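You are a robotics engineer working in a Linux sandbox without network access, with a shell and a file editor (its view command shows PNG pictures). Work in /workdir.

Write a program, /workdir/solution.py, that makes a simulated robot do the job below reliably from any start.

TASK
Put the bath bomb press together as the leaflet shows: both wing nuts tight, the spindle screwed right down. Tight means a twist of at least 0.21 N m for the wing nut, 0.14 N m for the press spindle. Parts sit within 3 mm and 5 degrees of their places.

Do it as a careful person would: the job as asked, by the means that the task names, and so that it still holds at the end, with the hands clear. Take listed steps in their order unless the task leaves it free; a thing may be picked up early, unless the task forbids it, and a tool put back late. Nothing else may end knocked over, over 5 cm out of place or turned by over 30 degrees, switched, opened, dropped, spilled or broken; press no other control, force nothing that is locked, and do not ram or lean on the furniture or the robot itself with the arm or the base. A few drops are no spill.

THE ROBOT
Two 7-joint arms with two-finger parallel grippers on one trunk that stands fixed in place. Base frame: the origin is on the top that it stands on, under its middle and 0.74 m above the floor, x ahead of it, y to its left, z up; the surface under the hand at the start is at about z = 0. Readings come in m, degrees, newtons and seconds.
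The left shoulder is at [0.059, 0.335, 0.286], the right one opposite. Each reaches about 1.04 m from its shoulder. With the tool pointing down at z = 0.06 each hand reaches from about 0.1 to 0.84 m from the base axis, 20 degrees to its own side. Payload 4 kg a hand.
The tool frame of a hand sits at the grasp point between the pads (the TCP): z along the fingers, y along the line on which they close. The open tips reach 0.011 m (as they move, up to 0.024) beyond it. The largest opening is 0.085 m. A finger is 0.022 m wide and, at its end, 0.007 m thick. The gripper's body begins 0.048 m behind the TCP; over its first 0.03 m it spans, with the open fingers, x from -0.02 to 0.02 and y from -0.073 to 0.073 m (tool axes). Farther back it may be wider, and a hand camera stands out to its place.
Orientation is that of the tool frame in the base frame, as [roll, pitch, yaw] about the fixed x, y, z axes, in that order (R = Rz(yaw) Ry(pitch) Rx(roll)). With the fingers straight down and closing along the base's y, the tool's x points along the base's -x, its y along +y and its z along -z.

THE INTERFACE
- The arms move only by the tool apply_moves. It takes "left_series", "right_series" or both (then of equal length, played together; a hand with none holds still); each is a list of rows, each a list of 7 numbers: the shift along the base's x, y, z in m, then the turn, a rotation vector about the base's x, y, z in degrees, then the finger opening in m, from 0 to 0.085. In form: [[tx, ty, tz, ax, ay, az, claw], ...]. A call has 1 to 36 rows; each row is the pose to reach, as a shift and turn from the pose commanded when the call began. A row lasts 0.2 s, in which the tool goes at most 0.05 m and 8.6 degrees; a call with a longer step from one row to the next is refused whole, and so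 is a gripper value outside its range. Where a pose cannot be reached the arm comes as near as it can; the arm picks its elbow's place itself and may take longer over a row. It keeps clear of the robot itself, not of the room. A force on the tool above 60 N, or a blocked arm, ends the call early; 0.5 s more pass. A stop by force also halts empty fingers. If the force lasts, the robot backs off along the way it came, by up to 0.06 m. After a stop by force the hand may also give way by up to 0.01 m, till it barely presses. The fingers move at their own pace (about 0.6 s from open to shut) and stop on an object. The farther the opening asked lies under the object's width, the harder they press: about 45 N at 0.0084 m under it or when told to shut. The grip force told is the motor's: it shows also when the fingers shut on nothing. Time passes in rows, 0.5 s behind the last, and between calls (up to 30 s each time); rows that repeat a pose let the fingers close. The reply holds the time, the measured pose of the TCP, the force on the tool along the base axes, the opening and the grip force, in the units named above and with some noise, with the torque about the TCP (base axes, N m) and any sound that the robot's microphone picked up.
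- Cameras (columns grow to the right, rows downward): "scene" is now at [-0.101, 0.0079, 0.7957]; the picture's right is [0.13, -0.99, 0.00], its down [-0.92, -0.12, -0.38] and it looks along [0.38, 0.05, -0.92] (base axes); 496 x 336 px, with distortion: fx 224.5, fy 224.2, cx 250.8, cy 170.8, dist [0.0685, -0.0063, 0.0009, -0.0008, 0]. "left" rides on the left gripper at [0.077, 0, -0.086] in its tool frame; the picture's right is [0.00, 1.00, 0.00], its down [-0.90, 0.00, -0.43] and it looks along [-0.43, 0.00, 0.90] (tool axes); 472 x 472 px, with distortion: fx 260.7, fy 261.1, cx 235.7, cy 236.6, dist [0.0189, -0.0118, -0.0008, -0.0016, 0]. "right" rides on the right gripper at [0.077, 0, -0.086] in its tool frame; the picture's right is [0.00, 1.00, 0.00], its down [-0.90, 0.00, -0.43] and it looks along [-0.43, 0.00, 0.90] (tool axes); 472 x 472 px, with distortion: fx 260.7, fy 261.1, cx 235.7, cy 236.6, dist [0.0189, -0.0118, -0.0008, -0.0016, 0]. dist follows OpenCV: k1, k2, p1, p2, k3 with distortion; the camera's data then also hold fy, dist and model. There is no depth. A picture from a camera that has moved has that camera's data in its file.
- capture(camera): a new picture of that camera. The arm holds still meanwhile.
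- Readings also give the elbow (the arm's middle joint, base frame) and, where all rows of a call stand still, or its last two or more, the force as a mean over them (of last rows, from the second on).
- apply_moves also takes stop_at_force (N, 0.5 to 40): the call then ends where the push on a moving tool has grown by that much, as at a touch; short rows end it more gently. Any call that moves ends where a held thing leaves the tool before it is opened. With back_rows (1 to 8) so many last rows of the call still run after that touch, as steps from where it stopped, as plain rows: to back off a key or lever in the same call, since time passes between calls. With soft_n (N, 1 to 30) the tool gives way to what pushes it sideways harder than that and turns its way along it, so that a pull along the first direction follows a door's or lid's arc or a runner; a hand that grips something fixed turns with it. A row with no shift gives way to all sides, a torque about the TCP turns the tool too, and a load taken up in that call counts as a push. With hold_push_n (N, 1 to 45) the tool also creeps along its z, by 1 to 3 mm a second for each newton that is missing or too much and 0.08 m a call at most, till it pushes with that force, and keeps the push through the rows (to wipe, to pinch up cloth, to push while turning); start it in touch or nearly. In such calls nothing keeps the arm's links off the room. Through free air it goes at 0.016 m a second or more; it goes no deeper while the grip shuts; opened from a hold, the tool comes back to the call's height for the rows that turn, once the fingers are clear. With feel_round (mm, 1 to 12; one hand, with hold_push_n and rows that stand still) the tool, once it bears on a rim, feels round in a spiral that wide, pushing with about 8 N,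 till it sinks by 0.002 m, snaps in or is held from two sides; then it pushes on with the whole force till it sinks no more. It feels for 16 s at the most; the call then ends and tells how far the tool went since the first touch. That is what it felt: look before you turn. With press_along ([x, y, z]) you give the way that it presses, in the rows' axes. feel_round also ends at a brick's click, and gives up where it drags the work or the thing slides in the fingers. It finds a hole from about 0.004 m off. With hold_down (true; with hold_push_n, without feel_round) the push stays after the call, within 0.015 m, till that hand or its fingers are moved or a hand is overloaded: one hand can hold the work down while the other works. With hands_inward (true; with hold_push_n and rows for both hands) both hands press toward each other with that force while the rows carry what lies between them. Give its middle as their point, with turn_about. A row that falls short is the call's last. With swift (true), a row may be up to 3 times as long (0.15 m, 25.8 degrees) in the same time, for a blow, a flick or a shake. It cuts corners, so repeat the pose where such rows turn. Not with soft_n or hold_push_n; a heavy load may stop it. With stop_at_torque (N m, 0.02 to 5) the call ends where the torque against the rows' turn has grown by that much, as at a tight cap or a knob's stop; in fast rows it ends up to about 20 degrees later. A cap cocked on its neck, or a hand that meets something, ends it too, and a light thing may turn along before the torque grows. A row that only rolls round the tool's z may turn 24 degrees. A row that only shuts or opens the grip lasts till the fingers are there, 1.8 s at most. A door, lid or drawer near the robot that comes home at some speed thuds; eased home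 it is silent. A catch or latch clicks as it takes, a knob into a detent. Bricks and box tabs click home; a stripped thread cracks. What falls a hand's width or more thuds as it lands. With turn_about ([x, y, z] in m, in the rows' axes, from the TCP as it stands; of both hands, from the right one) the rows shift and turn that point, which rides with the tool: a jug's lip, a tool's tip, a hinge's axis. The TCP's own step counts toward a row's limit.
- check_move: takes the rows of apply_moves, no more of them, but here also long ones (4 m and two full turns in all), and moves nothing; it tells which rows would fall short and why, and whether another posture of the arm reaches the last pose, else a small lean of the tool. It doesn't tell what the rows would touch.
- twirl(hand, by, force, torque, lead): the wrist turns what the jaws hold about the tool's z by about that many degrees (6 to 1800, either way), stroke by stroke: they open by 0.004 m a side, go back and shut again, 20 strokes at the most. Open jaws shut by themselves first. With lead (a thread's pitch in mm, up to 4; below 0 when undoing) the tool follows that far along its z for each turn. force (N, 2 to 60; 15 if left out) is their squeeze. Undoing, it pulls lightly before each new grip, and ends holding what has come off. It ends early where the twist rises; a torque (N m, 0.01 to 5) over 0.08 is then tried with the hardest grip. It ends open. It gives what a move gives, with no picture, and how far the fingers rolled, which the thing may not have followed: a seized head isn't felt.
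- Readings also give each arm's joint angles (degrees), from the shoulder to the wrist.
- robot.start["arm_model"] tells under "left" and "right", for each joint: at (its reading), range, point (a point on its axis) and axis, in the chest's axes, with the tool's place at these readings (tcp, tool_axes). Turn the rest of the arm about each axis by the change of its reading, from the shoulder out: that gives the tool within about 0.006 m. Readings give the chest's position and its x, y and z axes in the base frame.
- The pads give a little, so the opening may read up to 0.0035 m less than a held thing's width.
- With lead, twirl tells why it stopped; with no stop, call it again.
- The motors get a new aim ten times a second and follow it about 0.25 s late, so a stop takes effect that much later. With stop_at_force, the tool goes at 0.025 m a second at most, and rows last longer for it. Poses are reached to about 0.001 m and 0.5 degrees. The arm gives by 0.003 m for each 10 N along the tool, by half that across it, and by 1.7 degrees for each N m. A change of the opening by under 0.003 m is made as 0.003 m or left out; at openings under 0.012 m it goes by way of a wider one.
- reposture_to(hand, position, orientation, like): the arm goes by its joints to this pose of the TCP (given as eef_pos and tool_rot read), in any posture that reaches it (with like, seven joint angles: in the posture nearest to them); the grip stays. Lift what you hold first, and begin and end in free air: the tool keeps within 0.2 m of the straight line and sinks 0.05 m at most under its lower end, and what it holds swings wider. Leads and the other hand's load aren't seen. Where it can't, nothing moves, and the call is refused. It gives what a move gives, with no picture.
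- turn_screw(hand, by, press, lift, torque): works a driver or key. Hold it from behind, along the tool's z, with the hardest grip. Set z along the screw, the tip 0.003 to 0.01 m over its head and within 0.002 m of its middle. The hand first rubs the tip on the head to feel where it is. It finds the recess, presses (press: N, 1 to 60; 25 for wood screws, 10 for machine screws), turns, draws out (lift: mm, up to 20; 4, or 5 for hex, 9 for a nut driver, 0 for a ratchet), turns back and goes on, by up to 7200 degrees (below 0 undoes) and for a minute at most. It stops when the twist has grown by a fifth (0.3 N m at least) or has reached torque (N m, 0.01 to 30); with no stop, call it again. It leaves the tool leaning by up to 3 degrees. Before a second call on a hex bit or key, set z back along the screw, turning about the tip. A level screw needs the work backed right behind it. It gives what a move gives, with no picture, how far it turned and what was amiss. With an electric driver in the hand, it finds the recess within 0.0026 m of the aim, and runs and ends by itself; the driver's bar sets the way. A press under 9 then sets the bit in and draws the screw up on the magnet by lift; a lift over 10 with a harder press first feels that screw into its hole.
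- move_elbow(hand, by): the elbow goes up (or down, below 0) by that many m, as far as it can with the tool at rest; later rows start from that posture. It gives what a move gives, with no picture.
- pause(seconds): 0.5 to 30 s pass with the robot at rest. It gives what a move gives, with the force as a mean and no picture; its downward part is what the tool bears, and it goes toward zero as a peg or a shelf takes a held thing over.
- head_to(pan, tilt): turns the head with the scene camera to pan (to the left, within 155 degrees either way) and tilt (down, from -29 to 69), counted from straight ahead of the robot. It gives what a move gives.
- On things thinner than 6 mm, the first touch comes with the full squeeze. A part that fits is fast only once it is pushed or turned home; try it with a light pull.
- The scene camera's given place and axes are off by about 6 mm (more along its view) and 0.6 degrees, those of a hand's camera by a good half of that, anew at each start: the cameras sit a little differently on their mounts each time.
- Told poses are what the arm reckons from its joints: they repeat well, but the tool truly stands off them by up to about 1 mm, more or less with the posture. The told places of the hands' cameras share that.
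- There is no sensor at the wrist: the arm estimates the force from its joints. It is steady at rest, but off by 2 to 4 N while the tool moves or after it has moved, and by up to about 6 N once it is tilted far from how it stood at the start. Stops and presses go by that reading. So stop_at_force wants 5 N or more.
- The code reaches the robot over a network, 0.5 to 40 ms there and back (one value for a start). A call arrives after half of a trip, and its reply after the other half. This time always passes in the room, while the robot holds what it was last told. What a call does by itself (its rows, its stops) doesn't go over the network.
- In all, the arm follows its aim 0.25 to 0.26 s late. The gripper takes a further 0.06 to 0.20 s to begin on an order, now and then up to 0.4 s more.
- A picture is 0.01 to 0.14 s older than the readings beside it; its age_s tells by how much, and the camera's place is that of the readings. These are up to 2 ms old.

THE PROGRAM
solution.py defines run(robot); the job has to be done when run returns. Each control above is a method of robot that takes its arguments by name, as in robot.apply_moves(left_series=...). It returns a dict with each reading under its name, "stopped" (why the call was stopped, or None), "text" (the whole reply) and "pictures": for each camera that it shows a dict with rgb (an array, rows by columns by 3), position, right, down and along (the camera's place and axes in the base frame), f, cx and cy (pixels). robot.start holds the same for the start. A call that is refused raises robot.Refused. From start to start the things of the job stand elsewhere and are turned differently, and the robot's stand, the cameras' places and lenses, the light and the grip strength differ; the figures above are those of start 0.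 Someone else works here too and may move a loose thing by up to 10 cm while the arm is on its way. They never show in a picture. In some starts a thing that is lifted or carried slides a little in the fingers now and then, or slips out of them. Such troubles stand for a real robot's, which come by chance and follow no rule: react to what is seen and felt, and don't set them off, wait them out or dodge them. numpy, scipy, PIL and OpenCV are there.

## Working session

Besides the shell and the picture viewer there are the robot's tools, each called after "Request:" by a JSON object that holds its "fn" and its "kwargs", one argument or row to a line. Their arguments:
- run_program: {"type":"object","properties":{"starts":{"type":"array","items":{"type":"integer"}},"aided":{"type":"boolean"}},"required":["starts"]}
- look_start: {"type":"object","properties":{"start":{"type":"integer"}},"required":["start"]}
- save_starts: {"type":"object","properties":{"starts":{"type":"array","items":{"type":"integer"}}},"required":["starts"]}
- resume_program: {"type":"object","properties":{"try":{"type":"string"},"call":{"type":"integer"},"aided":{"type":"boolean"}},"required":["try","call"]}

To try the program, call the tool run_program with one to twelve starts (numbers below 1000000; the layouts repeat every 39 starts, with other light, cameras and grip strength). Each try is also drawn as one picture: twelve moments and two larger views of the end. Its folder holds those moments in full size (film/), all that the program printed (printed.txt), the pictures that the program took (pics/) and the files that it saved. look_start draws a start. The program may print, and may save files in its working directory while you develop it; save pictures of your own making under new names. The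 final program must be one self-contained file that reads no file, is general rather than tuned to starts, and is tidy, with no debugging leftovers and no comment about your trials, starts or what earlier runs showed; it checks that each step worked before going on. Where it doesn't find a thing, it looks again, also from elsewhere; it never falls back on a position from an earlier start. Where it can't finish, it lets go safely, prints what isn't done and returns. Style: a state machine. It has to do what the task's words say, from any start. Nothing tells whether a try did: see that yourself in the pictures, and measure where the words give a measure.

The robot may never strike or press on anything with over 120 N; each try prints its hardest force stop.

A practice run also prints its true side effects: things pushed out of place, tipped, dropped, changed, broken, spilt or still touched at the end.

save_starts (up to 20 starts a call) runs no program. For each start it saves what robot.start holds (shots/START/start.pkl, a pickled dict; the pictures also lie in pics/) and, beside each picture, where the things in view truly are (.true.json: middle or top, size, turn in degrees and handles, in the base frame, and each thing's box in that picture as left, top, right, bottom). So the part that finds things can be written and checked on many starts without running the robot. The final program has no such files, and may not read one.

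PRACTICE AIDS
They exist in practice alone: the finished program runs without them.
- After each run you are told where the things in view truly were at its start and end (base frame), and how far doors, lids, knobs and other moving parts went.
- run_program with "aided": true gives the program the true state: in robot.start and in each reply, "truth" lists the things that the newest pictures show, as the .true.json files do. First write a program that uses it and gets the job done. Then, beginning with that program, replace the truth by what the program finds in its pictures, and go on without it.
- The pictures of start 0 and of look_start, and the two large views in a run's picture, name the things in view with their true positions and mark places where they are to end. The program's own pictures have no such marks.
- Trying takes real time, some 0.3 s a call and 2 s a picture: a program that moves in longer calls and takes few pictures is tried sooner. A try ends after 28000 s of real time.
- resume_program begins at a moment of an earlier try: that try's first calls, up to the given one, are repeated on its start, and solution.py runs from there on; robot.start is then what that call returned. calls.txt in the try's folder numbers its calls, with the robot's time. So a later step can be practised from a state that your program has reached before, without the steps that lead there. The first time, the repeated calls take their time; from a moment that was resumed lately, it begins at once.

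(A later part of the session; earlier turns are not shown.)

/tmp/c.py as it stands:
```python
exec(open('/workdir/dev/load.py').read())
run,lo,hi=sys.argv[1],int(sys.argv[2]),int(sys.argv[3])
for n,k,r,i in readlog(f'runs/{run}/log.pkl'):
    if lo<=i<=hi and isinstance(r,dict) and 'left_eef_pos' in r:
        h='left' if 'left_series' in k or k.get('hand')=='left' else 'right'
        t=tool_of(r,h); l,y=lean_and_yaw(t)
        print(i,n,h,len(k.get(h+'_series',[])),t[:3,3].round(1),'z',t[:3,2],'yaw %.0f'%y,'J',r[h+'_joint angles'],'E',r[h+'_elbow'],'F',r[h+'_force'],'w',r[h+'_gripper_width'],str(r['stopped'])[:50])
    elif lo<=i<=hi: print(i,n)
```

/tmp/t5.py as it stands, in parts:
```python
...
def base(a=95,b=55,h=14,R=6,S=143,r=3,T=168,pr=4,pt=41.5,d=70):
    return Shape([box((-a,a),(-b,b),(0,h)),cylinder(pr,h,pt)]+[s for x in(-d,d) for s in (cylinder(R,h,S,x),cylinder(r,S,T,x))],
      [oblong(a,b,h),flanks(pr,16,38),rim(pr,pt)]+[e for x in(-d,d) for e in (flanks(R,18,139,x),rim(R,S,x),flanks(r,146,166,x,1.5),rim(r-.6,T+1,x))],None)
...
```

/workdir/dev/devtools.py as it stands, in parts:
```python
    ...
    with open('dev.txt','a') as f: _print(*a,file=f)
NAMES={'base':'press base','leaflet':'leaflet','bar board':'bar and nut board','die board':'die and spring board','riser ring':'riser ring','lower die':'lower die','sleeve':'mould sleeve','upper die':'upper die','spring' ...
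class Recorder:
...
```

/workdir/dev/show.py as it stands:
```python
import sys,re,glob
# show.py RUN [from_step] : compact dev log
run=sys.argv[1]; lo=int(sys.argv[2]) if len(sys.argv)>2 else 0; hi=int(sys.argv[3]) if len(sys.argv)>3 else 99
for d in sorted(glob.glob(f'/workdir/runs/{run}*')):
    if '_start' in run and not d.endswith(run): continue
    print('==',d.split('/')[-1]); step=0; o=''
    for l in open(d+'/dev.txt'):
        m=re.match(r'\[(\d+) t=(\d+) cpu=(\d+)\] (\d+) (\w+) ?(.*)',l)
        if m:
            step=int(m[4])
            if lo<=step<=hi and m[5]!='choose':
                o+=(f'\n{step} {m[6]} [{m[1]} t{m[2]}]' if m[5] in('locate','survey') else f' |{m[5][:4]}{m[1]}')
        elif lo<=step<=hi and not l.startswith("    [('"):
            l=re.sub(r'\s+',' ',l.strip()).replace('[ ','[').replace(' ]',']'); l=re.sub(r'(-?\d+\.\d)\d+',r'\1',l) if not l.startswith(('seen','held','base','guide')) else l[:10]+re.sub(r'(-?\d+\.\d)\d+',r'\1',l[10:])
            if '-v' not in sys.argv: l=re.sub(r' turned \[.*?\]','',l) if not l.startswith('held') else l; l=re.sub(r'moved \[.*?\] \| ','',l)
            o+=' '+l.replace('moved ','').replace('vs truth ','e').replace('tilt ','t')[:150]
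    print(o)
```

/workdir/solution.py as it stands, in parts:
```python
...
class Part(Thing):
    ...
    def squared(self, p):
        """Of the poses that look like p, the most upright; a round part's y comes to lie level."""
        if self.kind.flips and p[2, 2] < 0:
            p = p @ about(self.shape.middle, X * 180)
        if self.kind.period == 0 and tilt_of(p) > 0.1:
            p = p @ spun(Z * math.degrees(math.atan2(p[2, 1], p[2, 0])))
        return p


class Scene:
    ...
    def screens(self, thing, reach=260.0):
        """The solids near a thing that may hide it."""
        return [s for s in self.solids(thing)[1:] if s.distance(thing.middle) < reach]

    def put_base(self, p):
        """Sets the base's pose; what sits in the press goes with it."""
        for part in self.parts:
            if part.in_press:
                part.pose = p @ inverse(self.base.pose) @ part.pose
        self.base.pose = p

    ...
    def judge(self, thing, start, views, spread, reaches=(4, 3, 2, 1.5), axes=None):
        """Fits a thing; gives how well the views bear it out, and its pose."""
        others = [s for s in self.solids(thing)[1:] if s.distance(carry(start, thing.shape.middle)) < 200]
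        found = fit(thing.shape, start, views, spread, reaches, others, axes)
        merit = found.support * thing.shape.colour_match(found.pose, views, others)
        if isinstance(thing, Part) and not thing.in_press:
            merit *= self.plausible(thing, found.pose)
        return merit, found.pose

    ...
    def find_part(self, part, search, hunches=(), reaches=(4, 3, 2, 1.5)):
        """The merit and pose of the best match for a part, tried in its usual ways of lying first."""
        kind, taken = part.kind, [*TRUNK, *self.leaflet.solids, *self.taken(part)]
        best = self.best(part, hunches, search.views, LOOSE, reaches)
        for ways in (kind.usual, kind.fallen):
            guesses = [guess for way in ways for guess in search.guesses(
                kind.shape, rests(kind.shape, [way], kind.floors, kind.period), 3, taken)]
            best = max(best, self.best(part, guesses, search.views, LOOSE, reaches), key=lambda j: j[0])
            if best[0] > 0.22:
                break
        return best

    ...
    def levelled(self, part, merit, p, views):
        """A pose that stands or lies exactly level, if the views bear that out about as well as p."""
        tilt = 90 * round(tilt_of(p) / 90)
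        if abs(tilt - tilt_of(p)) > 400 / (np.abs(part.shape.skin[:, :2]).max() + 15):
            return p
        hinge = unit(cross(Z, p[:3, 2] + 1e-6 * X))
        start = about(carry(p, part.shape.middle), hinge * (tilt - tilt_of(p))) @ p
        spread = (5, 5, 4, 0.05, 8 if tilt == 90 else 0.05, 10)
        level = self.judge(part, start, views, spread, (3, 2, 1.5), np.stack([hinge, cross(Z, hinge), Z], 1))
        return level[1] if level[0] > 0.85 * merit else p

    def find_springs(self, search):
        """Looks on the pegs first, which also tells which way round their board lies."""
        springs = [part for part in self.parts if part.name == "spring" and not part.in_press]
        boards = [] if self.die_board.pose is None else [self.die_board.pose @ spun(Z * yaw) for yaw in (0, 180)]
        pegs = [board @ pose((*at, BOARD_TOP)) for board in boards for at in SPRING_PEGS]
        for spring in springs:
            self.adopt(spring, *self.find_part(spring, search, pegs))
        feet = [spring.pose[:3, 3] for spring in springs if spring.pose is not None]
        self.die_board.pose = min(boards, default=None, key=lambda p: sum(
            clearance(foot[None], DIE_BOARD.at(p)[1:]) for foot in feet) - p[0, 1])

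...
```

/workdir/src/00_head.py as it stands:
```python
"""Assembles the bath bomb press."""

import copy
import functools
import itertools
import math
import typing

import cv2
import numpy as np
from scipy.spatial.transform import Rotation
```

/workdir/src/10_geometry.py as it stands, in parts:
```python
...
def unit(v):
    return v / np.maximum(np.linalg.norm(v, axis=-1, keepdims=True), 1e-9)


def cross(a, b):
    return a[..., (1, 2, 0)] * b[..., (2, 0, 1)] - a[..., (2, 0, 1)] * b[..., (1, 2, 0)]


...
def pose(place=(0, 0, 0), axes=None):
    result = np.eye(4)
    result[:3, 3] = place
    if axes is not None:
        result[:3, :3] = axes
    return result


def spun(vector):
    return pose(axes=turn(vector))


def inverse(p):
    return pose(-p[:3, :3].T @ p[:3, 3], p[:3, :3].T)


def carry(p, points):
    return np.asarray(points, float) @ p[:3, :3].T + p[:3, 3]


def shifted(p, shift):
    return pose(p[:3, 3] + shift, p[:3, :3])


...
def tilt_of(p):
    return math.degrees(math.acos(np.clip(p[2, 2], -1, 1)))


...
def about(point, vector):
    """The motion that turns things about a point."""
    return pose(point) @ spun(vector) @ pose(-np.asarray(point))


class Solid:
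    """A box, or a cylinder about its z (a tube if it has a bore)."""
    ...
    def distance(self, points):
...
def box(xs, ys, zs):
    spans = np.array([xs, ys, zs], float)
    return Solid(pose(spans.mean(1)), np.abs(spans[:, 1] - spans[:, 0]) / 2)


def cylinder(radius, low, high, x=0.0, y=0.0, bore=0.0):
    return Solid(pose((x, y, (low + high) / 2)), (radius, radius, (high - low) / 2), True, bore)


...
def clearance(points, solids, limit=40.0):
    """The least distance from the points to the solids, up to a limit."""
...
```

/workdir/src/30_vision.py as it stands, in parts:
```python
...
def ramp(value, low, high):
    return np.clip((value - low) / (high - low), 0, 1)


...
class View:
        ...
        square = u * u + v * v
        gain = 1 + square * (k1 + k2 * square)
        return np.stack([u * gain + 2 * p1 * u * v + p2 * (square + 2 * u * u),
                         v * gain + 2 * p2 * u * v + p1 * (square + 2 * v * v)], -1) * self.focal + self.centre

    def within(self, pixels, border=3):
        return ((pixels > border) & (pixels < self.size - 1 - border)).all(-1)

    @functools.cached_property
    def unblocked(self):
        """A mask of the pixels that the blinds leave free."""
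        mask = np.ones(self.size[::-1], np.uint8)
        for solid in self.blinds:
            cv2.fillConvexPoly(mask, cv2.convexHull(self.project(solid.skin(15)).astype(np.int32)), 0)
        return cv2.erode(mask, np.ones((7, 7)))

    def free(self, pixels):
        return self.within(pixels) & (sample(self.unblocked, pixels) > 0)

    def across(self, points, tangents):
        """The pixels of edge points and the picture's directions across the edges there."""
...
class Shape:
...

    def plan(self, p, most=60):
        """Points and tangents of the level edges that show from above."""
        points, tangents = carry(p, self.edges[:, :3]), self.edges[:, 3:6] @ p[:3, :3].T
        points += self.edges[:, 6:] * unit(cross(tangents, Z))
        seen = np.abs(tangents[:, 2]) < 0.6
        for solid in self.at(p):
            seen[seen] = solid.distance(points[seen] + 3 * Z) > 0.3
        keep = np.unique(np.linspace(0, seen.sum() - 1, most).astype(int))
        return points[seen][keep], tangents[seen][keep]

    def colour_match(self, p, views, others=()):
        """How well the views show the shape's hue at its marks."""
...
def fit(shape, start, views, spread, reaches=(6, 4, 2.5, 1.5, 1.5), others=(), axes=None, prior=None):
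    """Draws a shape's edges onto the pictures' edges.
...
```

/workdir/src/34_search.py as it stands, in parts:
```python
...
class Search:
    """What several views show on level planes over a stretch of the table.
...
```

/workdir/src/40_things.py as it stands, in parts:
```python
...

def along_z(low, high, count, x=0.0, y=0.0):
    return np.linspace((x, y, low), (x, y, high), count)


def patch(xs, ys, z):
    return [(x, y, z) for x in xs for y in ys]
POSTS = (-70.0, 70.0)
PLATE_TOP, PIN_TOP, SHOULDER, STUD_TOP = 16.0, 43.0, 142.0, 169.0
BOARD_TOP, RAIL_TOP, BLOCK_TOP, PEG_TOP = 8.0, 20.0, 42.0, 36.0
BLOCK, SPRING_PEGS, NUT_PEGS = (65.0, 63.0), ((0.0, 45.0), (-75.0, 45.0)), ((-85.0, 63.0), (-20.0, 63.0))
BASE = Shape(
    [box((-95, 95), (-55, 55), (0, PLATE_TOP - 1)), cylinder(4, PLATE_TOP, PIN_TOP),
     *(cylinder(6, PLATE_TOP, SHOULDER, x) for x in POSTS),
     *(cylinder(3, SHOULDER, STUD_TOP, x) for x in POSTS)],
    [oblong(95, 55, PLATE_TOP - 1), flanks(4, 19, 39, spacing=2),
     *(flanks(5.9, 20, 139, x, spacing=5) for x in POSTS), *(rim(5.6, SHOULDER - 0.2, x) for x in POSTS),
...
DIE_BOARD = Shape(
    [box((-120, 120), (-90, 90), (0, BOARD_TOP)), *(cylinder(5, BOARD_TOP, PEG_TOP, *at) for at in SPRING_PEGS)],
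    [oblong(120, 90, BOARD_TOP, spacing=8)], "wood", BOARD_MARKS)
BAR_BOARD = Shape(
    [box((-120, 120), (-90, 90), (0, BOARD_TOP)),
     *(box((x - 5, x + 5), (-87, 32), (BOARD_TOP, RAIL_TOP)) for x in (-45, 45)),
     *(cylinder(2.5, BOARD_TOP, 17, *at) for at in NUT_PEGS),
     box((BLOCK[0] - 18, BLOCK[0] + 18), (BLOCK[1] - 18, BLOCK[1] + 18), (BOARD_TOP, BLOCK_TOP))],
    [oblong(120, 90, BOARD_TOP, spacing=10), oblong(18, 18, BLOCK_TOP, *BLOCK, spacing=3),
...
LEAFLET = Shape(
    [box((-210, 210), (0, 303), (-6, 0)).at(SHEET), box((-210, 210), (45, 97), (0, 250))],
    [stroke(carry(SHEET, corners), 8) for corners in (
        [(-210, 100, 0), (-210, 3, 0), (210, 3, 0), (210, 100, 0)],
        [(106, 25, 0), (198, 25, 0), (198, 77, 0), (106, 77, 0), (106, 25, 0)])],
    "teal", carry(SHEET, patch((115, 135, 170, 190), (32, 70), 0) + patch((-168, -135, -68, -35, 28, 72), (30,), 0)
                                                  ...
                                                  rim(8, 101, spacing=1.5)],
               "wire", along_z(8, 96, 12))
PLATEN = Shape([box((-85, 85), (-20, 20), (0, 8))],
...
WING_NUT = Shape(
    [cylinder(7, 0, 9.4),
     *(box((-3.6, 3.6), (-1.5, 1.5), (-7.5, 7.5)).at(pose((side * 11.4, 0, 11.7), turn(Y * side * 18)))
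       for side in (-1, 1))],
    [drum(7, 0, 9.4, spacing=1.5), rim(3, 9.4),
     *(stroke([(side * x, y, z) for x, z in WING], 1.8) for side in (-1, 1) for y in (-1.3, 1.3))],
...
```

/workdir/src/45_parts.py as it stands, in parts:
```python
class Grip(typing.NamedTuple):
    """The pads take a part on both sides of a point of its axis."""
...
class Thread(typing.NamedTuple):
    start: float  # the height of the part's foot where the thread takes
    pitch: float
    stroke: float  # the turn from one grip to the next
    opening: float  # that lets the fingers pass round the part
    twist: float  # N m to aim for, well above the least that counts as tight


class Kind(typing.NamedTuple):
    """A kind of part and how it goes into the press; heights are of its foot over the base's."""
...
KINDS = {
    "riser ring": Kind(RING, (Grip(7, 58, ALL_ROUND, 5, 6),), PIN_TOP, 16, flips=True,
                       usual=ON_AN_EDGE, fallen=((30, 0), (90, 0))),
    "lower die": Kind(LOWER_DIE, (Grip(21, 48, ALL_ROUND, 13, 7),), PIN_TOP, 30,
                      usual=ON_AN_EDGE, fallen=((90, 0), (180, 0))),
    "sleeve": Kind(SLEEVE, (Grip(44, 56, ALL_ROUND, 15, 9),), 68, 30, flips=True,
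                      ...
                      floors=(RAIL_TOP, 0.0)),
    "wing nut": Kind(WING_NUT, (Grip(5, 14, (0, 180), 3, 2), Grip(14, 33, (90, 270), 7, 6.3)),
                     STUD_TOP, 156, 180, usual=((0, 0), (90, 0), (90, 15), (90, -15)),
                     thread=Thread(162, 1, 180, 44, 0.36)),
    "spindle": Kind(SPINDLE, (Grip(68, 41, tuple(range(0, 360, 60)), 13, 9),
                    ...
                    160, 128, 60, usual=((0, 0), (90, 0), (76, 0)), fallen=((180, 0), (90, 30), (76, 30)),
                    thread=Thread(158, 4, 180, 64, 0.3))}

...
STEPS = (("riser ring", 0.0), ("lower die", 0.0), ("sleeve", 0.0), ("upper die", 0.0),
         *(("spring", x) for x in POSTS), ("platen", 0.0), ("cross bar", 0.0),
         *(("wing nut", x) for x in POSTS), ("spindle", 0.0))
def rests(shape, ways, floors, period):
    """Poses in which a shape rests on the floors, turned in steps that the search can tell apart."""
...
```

View /tmp/m.png

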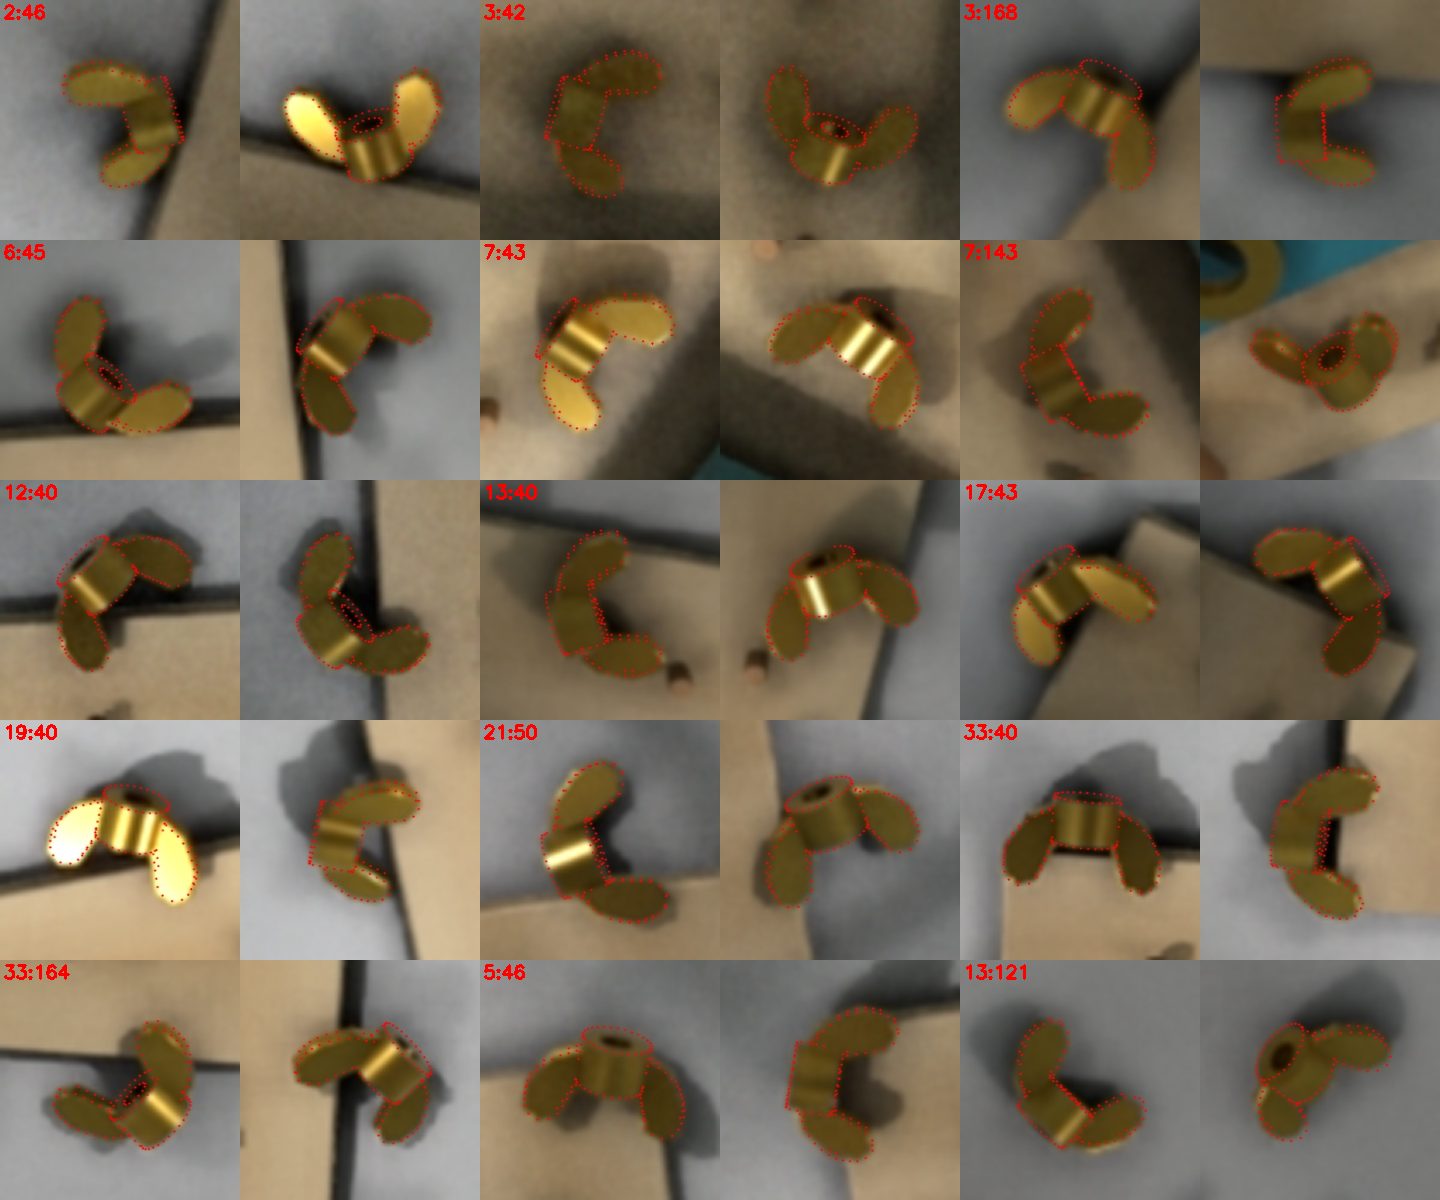

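```bash
cd /workdir
python3 dev/show.py 015_start1 | cut -c1-700; grep -h -E "stroke|twist" runs/01[678]*/dev.txt | head -20; cat dev/e12.py
```

```text
== 015_start1

0  [0 t0]
0 riser ring [34 t43] seen 0.67 e[0.5 0.4 -0.0] t0.6/0 plan right cost 4.6 w 58 lean 1 yaw 91 press True |appr41 seen 0.67 e[0.1 0.6 0.2] t0.6/0 |gras44 gripped 58.1 23.6 [0. 0.1 0.3] |carr48 held 0.68 [-0.1 0.0 -0.1] turned [-0.0 -0.5 -0.] base 0.62 [-2.0 1.0 -1.6] |inse54 inserted False 0.3 [0.2 0.0] [0.8 -1. 5.4] |rele60 |veri62 base 0.65 [-0.1 -0.0 -0.2] seen 0.68 e[-0.1 -0.0 0.2] t0.6/0
1 lower die [68 t104] seen 0.65 e[1.1 -0.3 -0.7] t1.8/0 plan right cost 14.2 w 48 lean 6 yaw -31 press True |appr75 seen 0.71 e[0.4 0.2 -1.3] t1.7/0 |gras79 gripped 47.9 26.0 [-0.5 0.1 -1.1] |carr85 DETOUR held 0.68 [0.6 -0.0 -1.2] turned [-0.2 -0.8 0.0] base 0.61 [0.1 0.5 0.2] |inse93 inserted True 0.2 [-0.1 -0.2] [0.2 -1.2 -0.7] |rele99 |veri101 base 0.62 [0.1 -0.5 -0.0] seen 0.73 e[0.4 0.5 -0.4] t1.0/0
2 sleeve [107 t160] seen 0.45 e[-0.0 -0.2 -0.7] t0.6/0 plan left cost 4.0 w 56 lean 1 yaw 81 press True |appr115 seen 0.61 e[-0.1 0.4 0.0] t0.6/0 |gras118 gripped 56.3 24.3 [2.3 0.9 0.3] |carr122 held 0.77 [0.3 -0.0 -1.4] turned [0.7 0.1 -0.] base 0.52 [-0.2 0.3 -0.3] guide 0.67 [0.0 -0.9 -0.1] |inse128 inserted True 2.5 [-0.1 0.1] [0.3 0.8 -0.1] felt None [0.3 1.8 1.2] inserted False 0.3 [-0.2 -0.1] [-2.4 -3.5 12.2] |rele136 |veri138 base 0.58 [0.0 -0.2 0.] seen 0.49 e[-0.2 0.2 0.2] t0.5/0
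3 upper die [144 t219] seen 0.61 e[-1.3 1.1 -1.5] t1.0/0 plan right cost 3.5 w 18 lean 1 yaw 30 press True |appr152 seen 0.45 e[-0.3 0.3 -1.6] t0.8/0 |gras155 gripped 17.5 25.8 [0.8 0.4 0.1] |carr160 held 0.60 [0.8 -0.0 -1.2] turned [0.1 -0.7 0.] base 0.63 [-0.0 0.1 -0.0] guide 0.81 [0.1 0.5 0.2] |inse166 inserted False 0.5 [0.0 0.5] [0.2 -1.9 5.1] |rele168 |veri170 base 0.62 [-0.2 -0.1 -0.4] seen 0.63 e[0.7 0.3 -0.8] t0.6/0
4 spring [176 t260] seen 0.34 e[1.0 -3.2 0.9] t2.3/0 plan left cost 8.6 w 20 lean 2 yaw 96 press True |appr184 seen 0.24 e[0.6 -2.0 0.9] t2.4/0 |gras187 gripped 19.2 22.1 [-1.1 0.8 -1.5] |carr191 held 0.61 [0.1 0.0 -0.0] turned [-0.0 0.1 0.] base 0.46 [0.7 0.3 -1.6] |inse197 inserted True 128.3 [-0.1 -0.1] [0.6 0.8 -0.3] felt None [-1.6 -0.1 48.3] inserted False -1.7 [-0.1 -0.3] [-0.3 1.4 -0.2] |rele204 |veri206 base 0.58 [-0.5 0.3 1.3] seen 0.00 e[0.6 0.5 -1.5] t0.9/0
5 spring [212 t324] seen 0.30 e[2.2 -1.6 0.2] t1.0/0 plan right cost 8.1 w 20 lean 1 yaw 122 press True |appr220 seen 0.25 e[3.3 -1.6 0.2] t0.9/0 |gras223 gripped 19.6 24.0 [0.4 0.4 -0.2] |carr227 held 0.47 [0.0 -0.1 -0.4] turned [-0.1 -0.0 -0.] base 0.67 [-0.4 -0.7 0.0] |inse233 inserted True 154.4 [-0.1 0.3] [0.1 -0.5 -1.9] felt None [0.9 -2.4 75.1] inserted False -2.4 [0.2 -0.5] [0.4 -0.7 -1.2] |rele241 |veri243 base 0.69 [-0.0 0.3 -0.3] seen 0.00 e[0.6 -1.6 -1.4] t0.7/0
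6 platen [249 t393] seen 0.55 e[-0.6 -0.2 -0.0] t0.3/0 plan left cost 4.8 w 40 lean 0 yaw -64 press True |appr258 seen 0.76 e[-0.5 -0.8 -0.0] t0.3/0 |gras261 gripped 39.9 24.1 [0. 1.9 -1.3] |carr266 held 0.52 [-0.2 0.1 0.3] turned [0.0 0.1 0.0] base 0.61 [-0.1 0.0 0.8] |inse273 inserted False 0.7 [-0.0 -0.3] [-0.1 -0.8 5.4] |rele275 |veri277 base 0.60 [0.3 -0.3 -0.2] seen 0.48 e[0.5 0.7 0.2] t0.9/0
7 cross bar [283 t450] seen 0.77 e[0.4 -0.3 0.0] t0.7/0 plan left cost 13.0 w 30 lean 15 yaw -65 press True |appr290 seen 0.81 e[0.6 -0.6 0.2] t0.7/0 |gras293 gripped 30.1 25.3 [1.9 1.1 -2.] |carr297 held 0.62 [0.7 -0.1 -1.2] turned [-0.1 -1.8 -0.1] base 0.67 [-0.8 -0.5 0.] |inse303 inserted False 1.2 [-0.0 -0.4] [-0.6 1.9 6.4] |rele307 |veri309 base 0.61 [-0.1 -0.2 -0.6] seen 0.55 e[-0.1 -0.6 -0.3] t0.3/0
8 wing nut [315 t482] seen 0.48 e[0.6 -0.6 -1.0] t91.1/90 plan right cost 10.3 w 8 lean 0 yaw -90 press False |appr324 seen 0.38 e[0.7 -0.6 -1.0] t91.1/90 |gras327 gripped 0.0 21.9 [0.4 0.3 -0.8] SETBACK the wing nut is not in the fingers Not done: the wing nut is not in the fingers
    stop 441 it turns too hard, or the strokes slip, at about 0.20 N m
twirl 441 t 577.1 z 155.1 yaw -129.8 F [ 2.7 -1.3  1.7] T [ 0.13  0.73 -0.08] w 52.8 0.1  fingers rolled: 97.0 strokes: 4 stopped: it turns too hard, or the strokes slip, at about 0.20 N m
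strokes: 4
stopped: it turns too hard, or the strokes slip, at about 0.20 N m
def run(robot):
    job,arm,show,look,spin=tools(robot,423)
    for j in range(9):
        spin(8,0); show('step')
        if j%3==2: look()
    arm.set_opening(44); show('open'); look()
    arm.set_opening(0); show('shut'); look()
    arm.set_opening(44); 
    for tq in (.3,):
        job.rig.call('twirl',hand='left',by=360,lead=1,torque=tq); show('twirl'); print(job.rig.readings['text'][-600:]); look()
```

```bash
cd /workdir && grep -n -B4 -A2 "left the tool" runs/015_start0/dev.txt runs/015_start5/dev.txt | cut -c1-200 | head -30; for k in 0 5; do n=$(grep -m1 "left the tool" runs/015_start$k/dev.txt | awk '{print $2}'); python3 /tmp/c.py 015_start$k $((n-4)) $n | cut -c1-100; done; python3 /tmp/c.py 019_start2 72 75 | cut -c1-100; cat runs/015_start0/calls.txt | tail -5; grep -a -i -E "thud|sound" runs/01[59]*/dev.txt | head
```

```text
runs/015_start0/dev.txt-112-    seen 0.50 moved [0.13 0.18 0.01] turned [ 0.01 -0.    0.  ] | vs truth [ 1.11 -1.2  -4.75] tilt 1.1/0
runs/015_start0/dev.txt-113-[237 t=309 cpu=38] 5 grasp spring
runs/015_start0/dev.txt-114-    gripped 19.7 36.5 [0.  0.4 0.8]
runs/015_start0/dev.txt-115-[243 t=318 cpu=38] 5 carry spring
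runs/015_start0/dev.txt:116:    stop 245 stopped in row 14 (left hand): the held thing left the tool; the commanded pose is now the measured one
runs/015_start0/dev.txt-117-    SETBACK the spring is not in the fingers
runs/015_start0/dev.txt-118-Not done: the spring is not in the fingers
--
runs/015_start5/dev.txt-94-    seen 0.44 moved [-0.29 -0.16 -0.05] turned [ 0.01 -0.01  0.  ] | vs truth [ 0.75 -0.52 -3.52] tilt 1.6/0
runs/015_start5/dev.txt-95-[209 t=272 cpu=41] 4 grasp spring
runs/015_start5/dev.txt-96-    gripped 19.6 27.3 [-1.1 -0.6  0. ]
runs/015_start5/dev.txt-97-[213 t=278 cpu=41] 4 carry spring
runs/015_start5/dev.txt:98:    stop 215 stopped in row 8 (left hand): the held thing left the tool; the commanded pose is now the measured one
runs/015_start5/dev.txt-99-    SETBACK the left arm did not arrive
runs/015_start5/dev.txt-100-Not done: the left arm did not arrive
241 apply_moves left 1 [368.4 441.7 117.3] z [ 0.01 -0.01 -1.  ] yaw -93 J [-20.1, 19.9, 0.9, 124.3,
242 apply_moves left 1 [368.5 441.7 117.3] z [ 0.01 -0.01 -1.  ] yaw -93 J [-20.1, 19.8, 0.9, 124.4,
243 apply_moves left 8 [368.2 441.9 153.3] z [ 0.01 -0.01 -1.  ] yaw -93 J [-20.2, 15.3, 0.8, 121.4,
244 check_move
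245 apply_moves left 14 [331.1 124.8 316.6] z [ 0. -0. -1.] yaw -35 J [20.4, 5.5, -17.9, 99.4, 1.5, 
211 apply_moves left 9 [295.6 406.5 118.4] z [-0.09  0.04 -1.  ] yaw 151 J [1.9, 14.5, 18.8, 134.2, 
212 apply_moves left 1 [295.5 406.5 118.3] z [-0.09  0.04 -1.  ] yaw 151 J [1.9, 14.5, 18.8, 134.2, 
213 apply_moves left 8 [295.2 406.1 154.2] z [-0.09  0.04 -0.99] yaw 151 J [3.7, 9.0, 19.6, 131.0, 1
214 check_move
215 apply_moves left 36 [274.3 351.8 188.2] z [-0.08  0.02 -1.  ] yaw 93 J [6.0, 0.6, 10.5, 131.3, 1
72 apply_moves left 1 [432.9 -35.7  23.3] z [ 0. -0. -1.] yaw 22 J [44.3, 48.0, 0.0, 90.3, 0.0, 41.7
73 apply_moves left 3 [432.2 -34.6  36.4] z [ 0. -0. -1.] yaw 22 J [44.3, 46.6, 0.0, 90.3, 0.0, 43.1
74 check_move
75 apply_moves left 13 [446.2 -93.6  95.9] z [ 0.26  0.03 -0.96] yaw 18 J [60.4, 43.0, 9.4, 86.6, 10
241 314.3 s apply_moves
242 315.4 s apply_moves
243 317.7 s apply_moves
244 317.8 s check_move
245 321.3 s apply_moves
```

```bash
cd /workdir && cp -r src /tmp/src_019 && python3 - <<'E'
import re
def sub(f,a,b,n=1):
    s=open(f).read(); assert a in s,(f,a); open(f,'w').write(s.replace(a,b,n))
# ---- parts
f='src/45_parts.py'
sub(f,'''    twist: float  # N m to aim for, well above the least that counts as tight
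''','''    tight: float  # N m; the job asks for that much at least
''')
sub(f,'''    "wing nut": Kind(WING_NUT, (Grip(5, 14, (0, 180), 3, 2), Grip(14, 33, (90, 270), 7, 6.3)),
                     STUD_TOP, 156, 180, usual=((0, 0), (90, 0), (90, 15), (90, -15)),
                     thread=Thread(162, 1, 180, 44, 0.36)),''','''    "wing nut": Kind(WING_NUT, (Grip(5, 14, (0, 180), 3, 2), Grip(14, 33, (90, 270), 7, 4)),
                     STUD_TOP, BAR_TOP, 180, usual=((0, 0), (90, 0), (90, 15), (90, -15), (116, 0)),
                     thread=Thread(162, 1, 180, 44, 0.21)),''')
sub(f,'thread=Thread(158, 4, 180, 64, 0.3))}','thread=Thread(158, 4, 180, 64, 0.14))}')
f='src/40_things.py'
sub(f,'PLATE_TOP, PIN_TOP, SHOULDER, STUD_TOP = 16.0, 43.0, 142.0, 169.0','PLATE_TOP, PIN_TOP, SHOULDER, BAR_TOP, STUD_TOP = 16.0, 43.0, 142.0, 156.0, 169.0')
sub(f,'''"wire", along_z(8, 96, 12))''','''"wire", [(6.8 * math.cos(z), 6.8 * math.sin(z), z) for z in range(8, 97, 4)])''')
sub(f,'''def along_z(low, high, count, x=0.0, y=0.0):
    return np.linspace((x, y, low), (x, y, high), count)


''','')
f='src/10_geometry.py'
s=open(f).read()
s+='''

def height_over(points, floors):
    """How high the lowest of the points stands over the level boxes under it."""
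    gaps = [math.inf]
    for floor in floors:
        local = floor.local(points)
        over = (np.abs(local[:, :2]) < floor.half[:2] - 2).all(1) & (local[:, 2] > -floor.half[2] - 2)
        gaps.extend(local[over, 2] - floor.half[2])
    return min(gaps)
'''
open(f,'w').write(s)
sub('src/00_head.py','import itertools\n','import heapq\nimport itertools\n')
E
grep -n along_z src/*.py
cat > src/60_scene.py <<'E'
# ---------------------------------------------------------------- what stands where

TABLE = box((-1000, 2000), (-1500, 1500), (-100, 0))
TRUNK = [cylinder(48, 0, 110), cylinder(35, 110, 900), cylinder(52, 0, 340, 59, 335), cylinder(52, 0, 340, 59, -335)]
WORKSPACE = ((60, -600), (680, 700))

# How far a fit may stray from its start: three shifts, three turns.
FLAT = (6, 6, 1.5, 0.3, 0.3, 4)
LOOSE = (5, 5, 4, 8, 8, 10)

# How many pixels a fit looks round, pass by pass, in far and in close views.
FAR = (4, 3, 2, 1.5)
CLOSE = (8, 5, 3.5, 2.5, 1.5, 1.5)


class Thing:
    def __init__(self, name, shape):
        self.name, self.shape, self.pose = name, shape, None

    @property
    def solids(self):
        return [] if self.pose is None else self.shape.at(self.pose)

    @property
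    def middle(self):
        return carry(self.pose, self.shape.middle)


class Part(Thing):
    def __init__(self, name):
        super().__init__(name, KINDS[name].shape)
        self.kind, self.in_press = KINDS[name], False

    def squared(self, p):
        """Of the poses that look like p, the most upright; a round part's y comes to lie level."""
        if self.kind.flips and p[2, 2] < 0:
            p = p @ about(self.shape.middle, X * 180)
        if self.kind.period == 0 and tilt_of(p) > 0.1:
            p = p @ spun(Z * math.degrees(math.atan2(p[2, 1], p[2, 0])))
        return p


def best_of(judged):
    return max(judged, key=lambda j: j[0], default=(0.0, None))


class Scene:
    def __init__(self):
        self.base, self.leaflet = Thing("base", BASE), Thing("leaflet", LEAFLET)
        self.bar_board, self.die_board = Thing("bar board", BAR_BOARD), Thing("die board", DIE_BOARD)
        self.parts = [Part(name) for name, _ in STEPS]

    def part(self, name):
        return next(part for part in self.parts if part.name == name)

    @property
    def wall(self):
        """The leaflet stands at the back of the table; the arms keep out of the room behind it."""
        return box((540 if self.leaflet.pose is None else self.leaflet.middle[0] + 45, 2000), (-1500, 1500), (0, 1500))

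    def standing(self, without=None):
        things = [self.base, self.leaflet, self.bar_board, self.die_board, *self.parts]
        return [*TRUNK, *(s for thing in things if thing is not without for s in thing.solids)]

    def solids(self, without=None):
        return [TABLE, self.wall, *self.standing(without)]

    def floors(self):
        """The level boxes on which a loose part may rest."""
        bar = self.part("cross bar")
        return [TABLE, *self.base.solids[:1], *self.bar_board.solids[:3], *self.die_board.solids[:1],
                *bar.solids[:bar.in_press]]

    def screens(self, thing, point=None, reach=240.0):
        """The solids near a thing that may hide it."""
        return [s for s in self.standing(thing) if s.distance(thing.middle if point is None else point) < reach]

    def put_base(self, p):
        """Sets the base's pose; what sits in the press goes with it."""
        for part in self.parts:
            if part.in_press:
                part.pose = p @ inverse(self.base.pose) @ part.pose
        self.base.pose = p

    def taken(self, part):
        """The room that the other loose parts fill."""
        return [Solid(s.frame, s.half, s.is_round)
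                for other in self.parts if other is not part and not other.in_press for s in other.solids]

    def plausible(self, part, p):
        """From 1 down to 0 for a loose part at a pose where it would float or stand in something else."""
        skin = carry(p, part.shape.skin)
        grounds = [TABLE, *(s for thing in (self.base, self.bar_board, self.die_board) for s in thing.solids[:1])]
        pressed = [s for other in self.parts if other.in_press for s in other.solids]
        room = clearance(carry(p, part.shape.middle)[None], self.taken(part) + pressed)
        value = ramp(clearance(skin, grounds), -6, -2.5) * (room > 2)
        if self.bar_board.pose is not None and self.die_board.pose is not None:
            value *= 0.3 + 0.7 * ramp(clearance(skin, [TABLE, *self.standing(part)], 8), 6, 2.5)
        return value

    def judge(self, thing, start, views, spread, reaches=FAR, axes=None):
        """Fits a thing; gives how well the views bear it out, and its pose."""
        others = self.screens(thing, carry(start, thing.shape.middle))
        found = fit(thing.shape, start, views, spread, reaches, others, axes)
        merit = found.support * thing.shape.colour_match(found.pose, views, others)
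        if isinstance(thing, Part) and not thing.in_press:
            merit *= self.plausible(thing, found.pose)
        return merit, found.pose

    def best(self, thing, guesses, views, spread, reaches=FAR):
        return best_of(self.judge(thing, guess, views, spread, reaches) for guess in guesses)

    def find_fixture(self, thing, search, poses, taken, least):
        merit, p = self.best(thing, search.guesses(thing.shape, poses, 4, taken), search.views, FLAT)
        return p if merit > least else None

    def find_base(self, search):
        p = self.find_fixture(self.base, search, rests(BASE, [(0, 0)], [0], 180), self.leaflet.solids, 0.2)
        if p is not None:
            turned = self.base.pose is not None and p[:3, 0] @ self.base.pose[:3, 0] < 0
            self.put_base(p @ spun(Z * 180 * turned))
        return p is not None

    def find_part(self, part, search, hunches=(), reaches=FAR, enough=0.22):
        """The merit and pose of the best match for a part, tried in its usual ways of lying first."""
        kind, taken = part.kind, [*TRUNK, *self.leaflet.solids, *self.taken(part)]
        best = self.best(part, hunches, search.views, LOOSE, reaches)
        upper = [PLATE_TOP, *([BAR_TOP] if part.name == "wing nut" and self.part("cross bar").in_press else [])]
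        for ways, floors in ((kind.usual, kind.floors), (kind.fallen, (0.0, BOARD_TOP)), (kind.usual + kind.fallen, upper)):
            guesses = [guess for way in ways for guess in search.guesses(
                kind.shape, rests(kind.shape, [way], floors, kind.period), 3, taken)]
            best = best_of([best, self.best(part, guesses, search.views, LOOSE, reaches)])
            if best[0] > enough:
                break
        return best

    def find_near(self, part, views):
        """The merit and pose of a part in close views, at or round its last place."""
        at, screens = part.middle[:2], [*TRUNK, *self.base.solids, *self.leaflet.solids]
        best = self.judge(part, part.pose, views, LOOSE, CLOSE)
        for reach, enough in ((12, 0.5), (130, 0.3)):
            if best[0] < enough:
                search = Search(views, at - reach, at + reach, screens)
                best = best_of([best, self.find_part(part, search, reaches=CLOSE, enough=0.3)])
        if best[0] < 0.55:
            jolts = np.random.default_rng(0).normal(size=(16, 2, 3))
            starts = [shifted(about(carry(best[1], part.shape.middle), spin * 300 / part.shape.radius) @ best[1], 3 * shift)
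                      for shift, spin in jolts]
            best = best_of([best, self.best(part, starts, views, LOOSE, CLOSE[1:])])
        return best[0], part.squared(self.rested(part, self.levelled(part, *best, views)))

    def levelled(self, part, merit, p, views):
        """A pose that stands or lies exactly level, if the views bear that out about as well as p."""
        tilt = 90 * round(tilt_of(p) / 90)
        if abs(tilt - tilt_of(p)) > 400 / (np.abs(part.shape.skin[:, :2]).max() + 15):
            return p
        hinge = unit(cross(Z, p[:3, 2] + 1e-6 * X))
        start = about(carry(p, part.shape.middle), hinge * (tilt - tilt_of(p))) @ p
        spread = (5, 5, 4, 0.05, 8 if tilt == 90 else 0.05, 10)
        level = self.judge(part, start, views, spread, (3, 2, 1.5), np.stack([hinge, cross(Z, hinge), Z], 1))
        return level[1] if level[0] > 0.85 * merit else p

    def rested(self, part, p):
        """Pictures tell a height less well than the floor on which a part rests does."""
        gap = height_over(carry(p, part.shape.skin), self.floors())
        return shifted(p, -Z * gap) if -6 < gap < 2.5 and part.name != "spindle" else p

    @staticmethod
    def adopt(part, merit, p):
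        part.pose = part.squared(p) if merit > 0.13 else None

    def find_springs(self, springs, search):
        """Looks on the pegs first, which also tells which way round their board lies."""
        boards = [] if self.die_board.pose is None else [self.die_board.pose @ spun(Z * yaw) for yaw in (0, 180)]
        pegs = [board @ pose((*at, BOARD_TOP)) for board in boards for at in SPRING_PEGS]
        for spring in springs:
            self.adopt(spring, *self.find_part(spring, search, pegs))
        feet = [spring.pose[:3, 3] for spring in springs if spring.pose is not None]
        self.die_board.pose = min(boards, default=None, key=lambda p: sum(
            clearance(foot[None], DIE_BOARD.at(p)[1:]) for foot in feet) - p[0, 1])

    def read(self, views, held=None):
        """Finds everything that is not in the press or the hand, the surest things first."""
        if self.leaflet.pose is None:
            facing = [spun(Z * yaw) for yaw in range(-120, -59, 2)]
            self.leaflet.pose = self.find_fixture(
                self.leaflet, Search(views, (380, -300), (680, 420), TRUNK), facing, [], 0.1)
        search = Search(views, *WORKSPACE, TRUNK + self.leaflet.solids)
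        self.find_base(search)
        loose = [part for part in self.parts if not part.in_press and part is not held]
        boards = (self.bar_board, self.die_board)
        before = [(thing.name, thing.pose) for thing in (*loose, *boards) if thing.pose is not None]
        for thing in (*loose, *boards):
            thing.pose = None
        for name in ("cross bar", "platen", "sleeve", "spindle", "riser ring", "upper die", "lower die", "wing nut"):
            for part in loose:
                if part.name == name:
                    self.adopt(part, *self.find_part(part, search, [p for was, p in before if was == name]))
        for board, period in zip(boards, (360, 180)):
            found = self.find_fixture(board, search, rests(board.shape, [(0, 0)], [0], period), self.bar_board.solids, 0.15)
            board.pose = dict(before).get(board.name) if found is None else found
        self.find_springs([part for part in loose if part.name == "spring"], search)
E
python3 - <<'E'
def sub(f,a,b,n=1):
    s=open(f).read(); assert a in s,(f,a); open(f,'w').write(s.replace(a,b,n))
sub('/workdir/src/30_vision.py','''    def plan(self, p, most=60):''','''    @functools.cached_property
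    def radius(self):
        return np.linalg.norm(self.skin - self.middle, axis=1).max()

    def plan(self, p, most=60):''')
E
```

```text
(no output)
```

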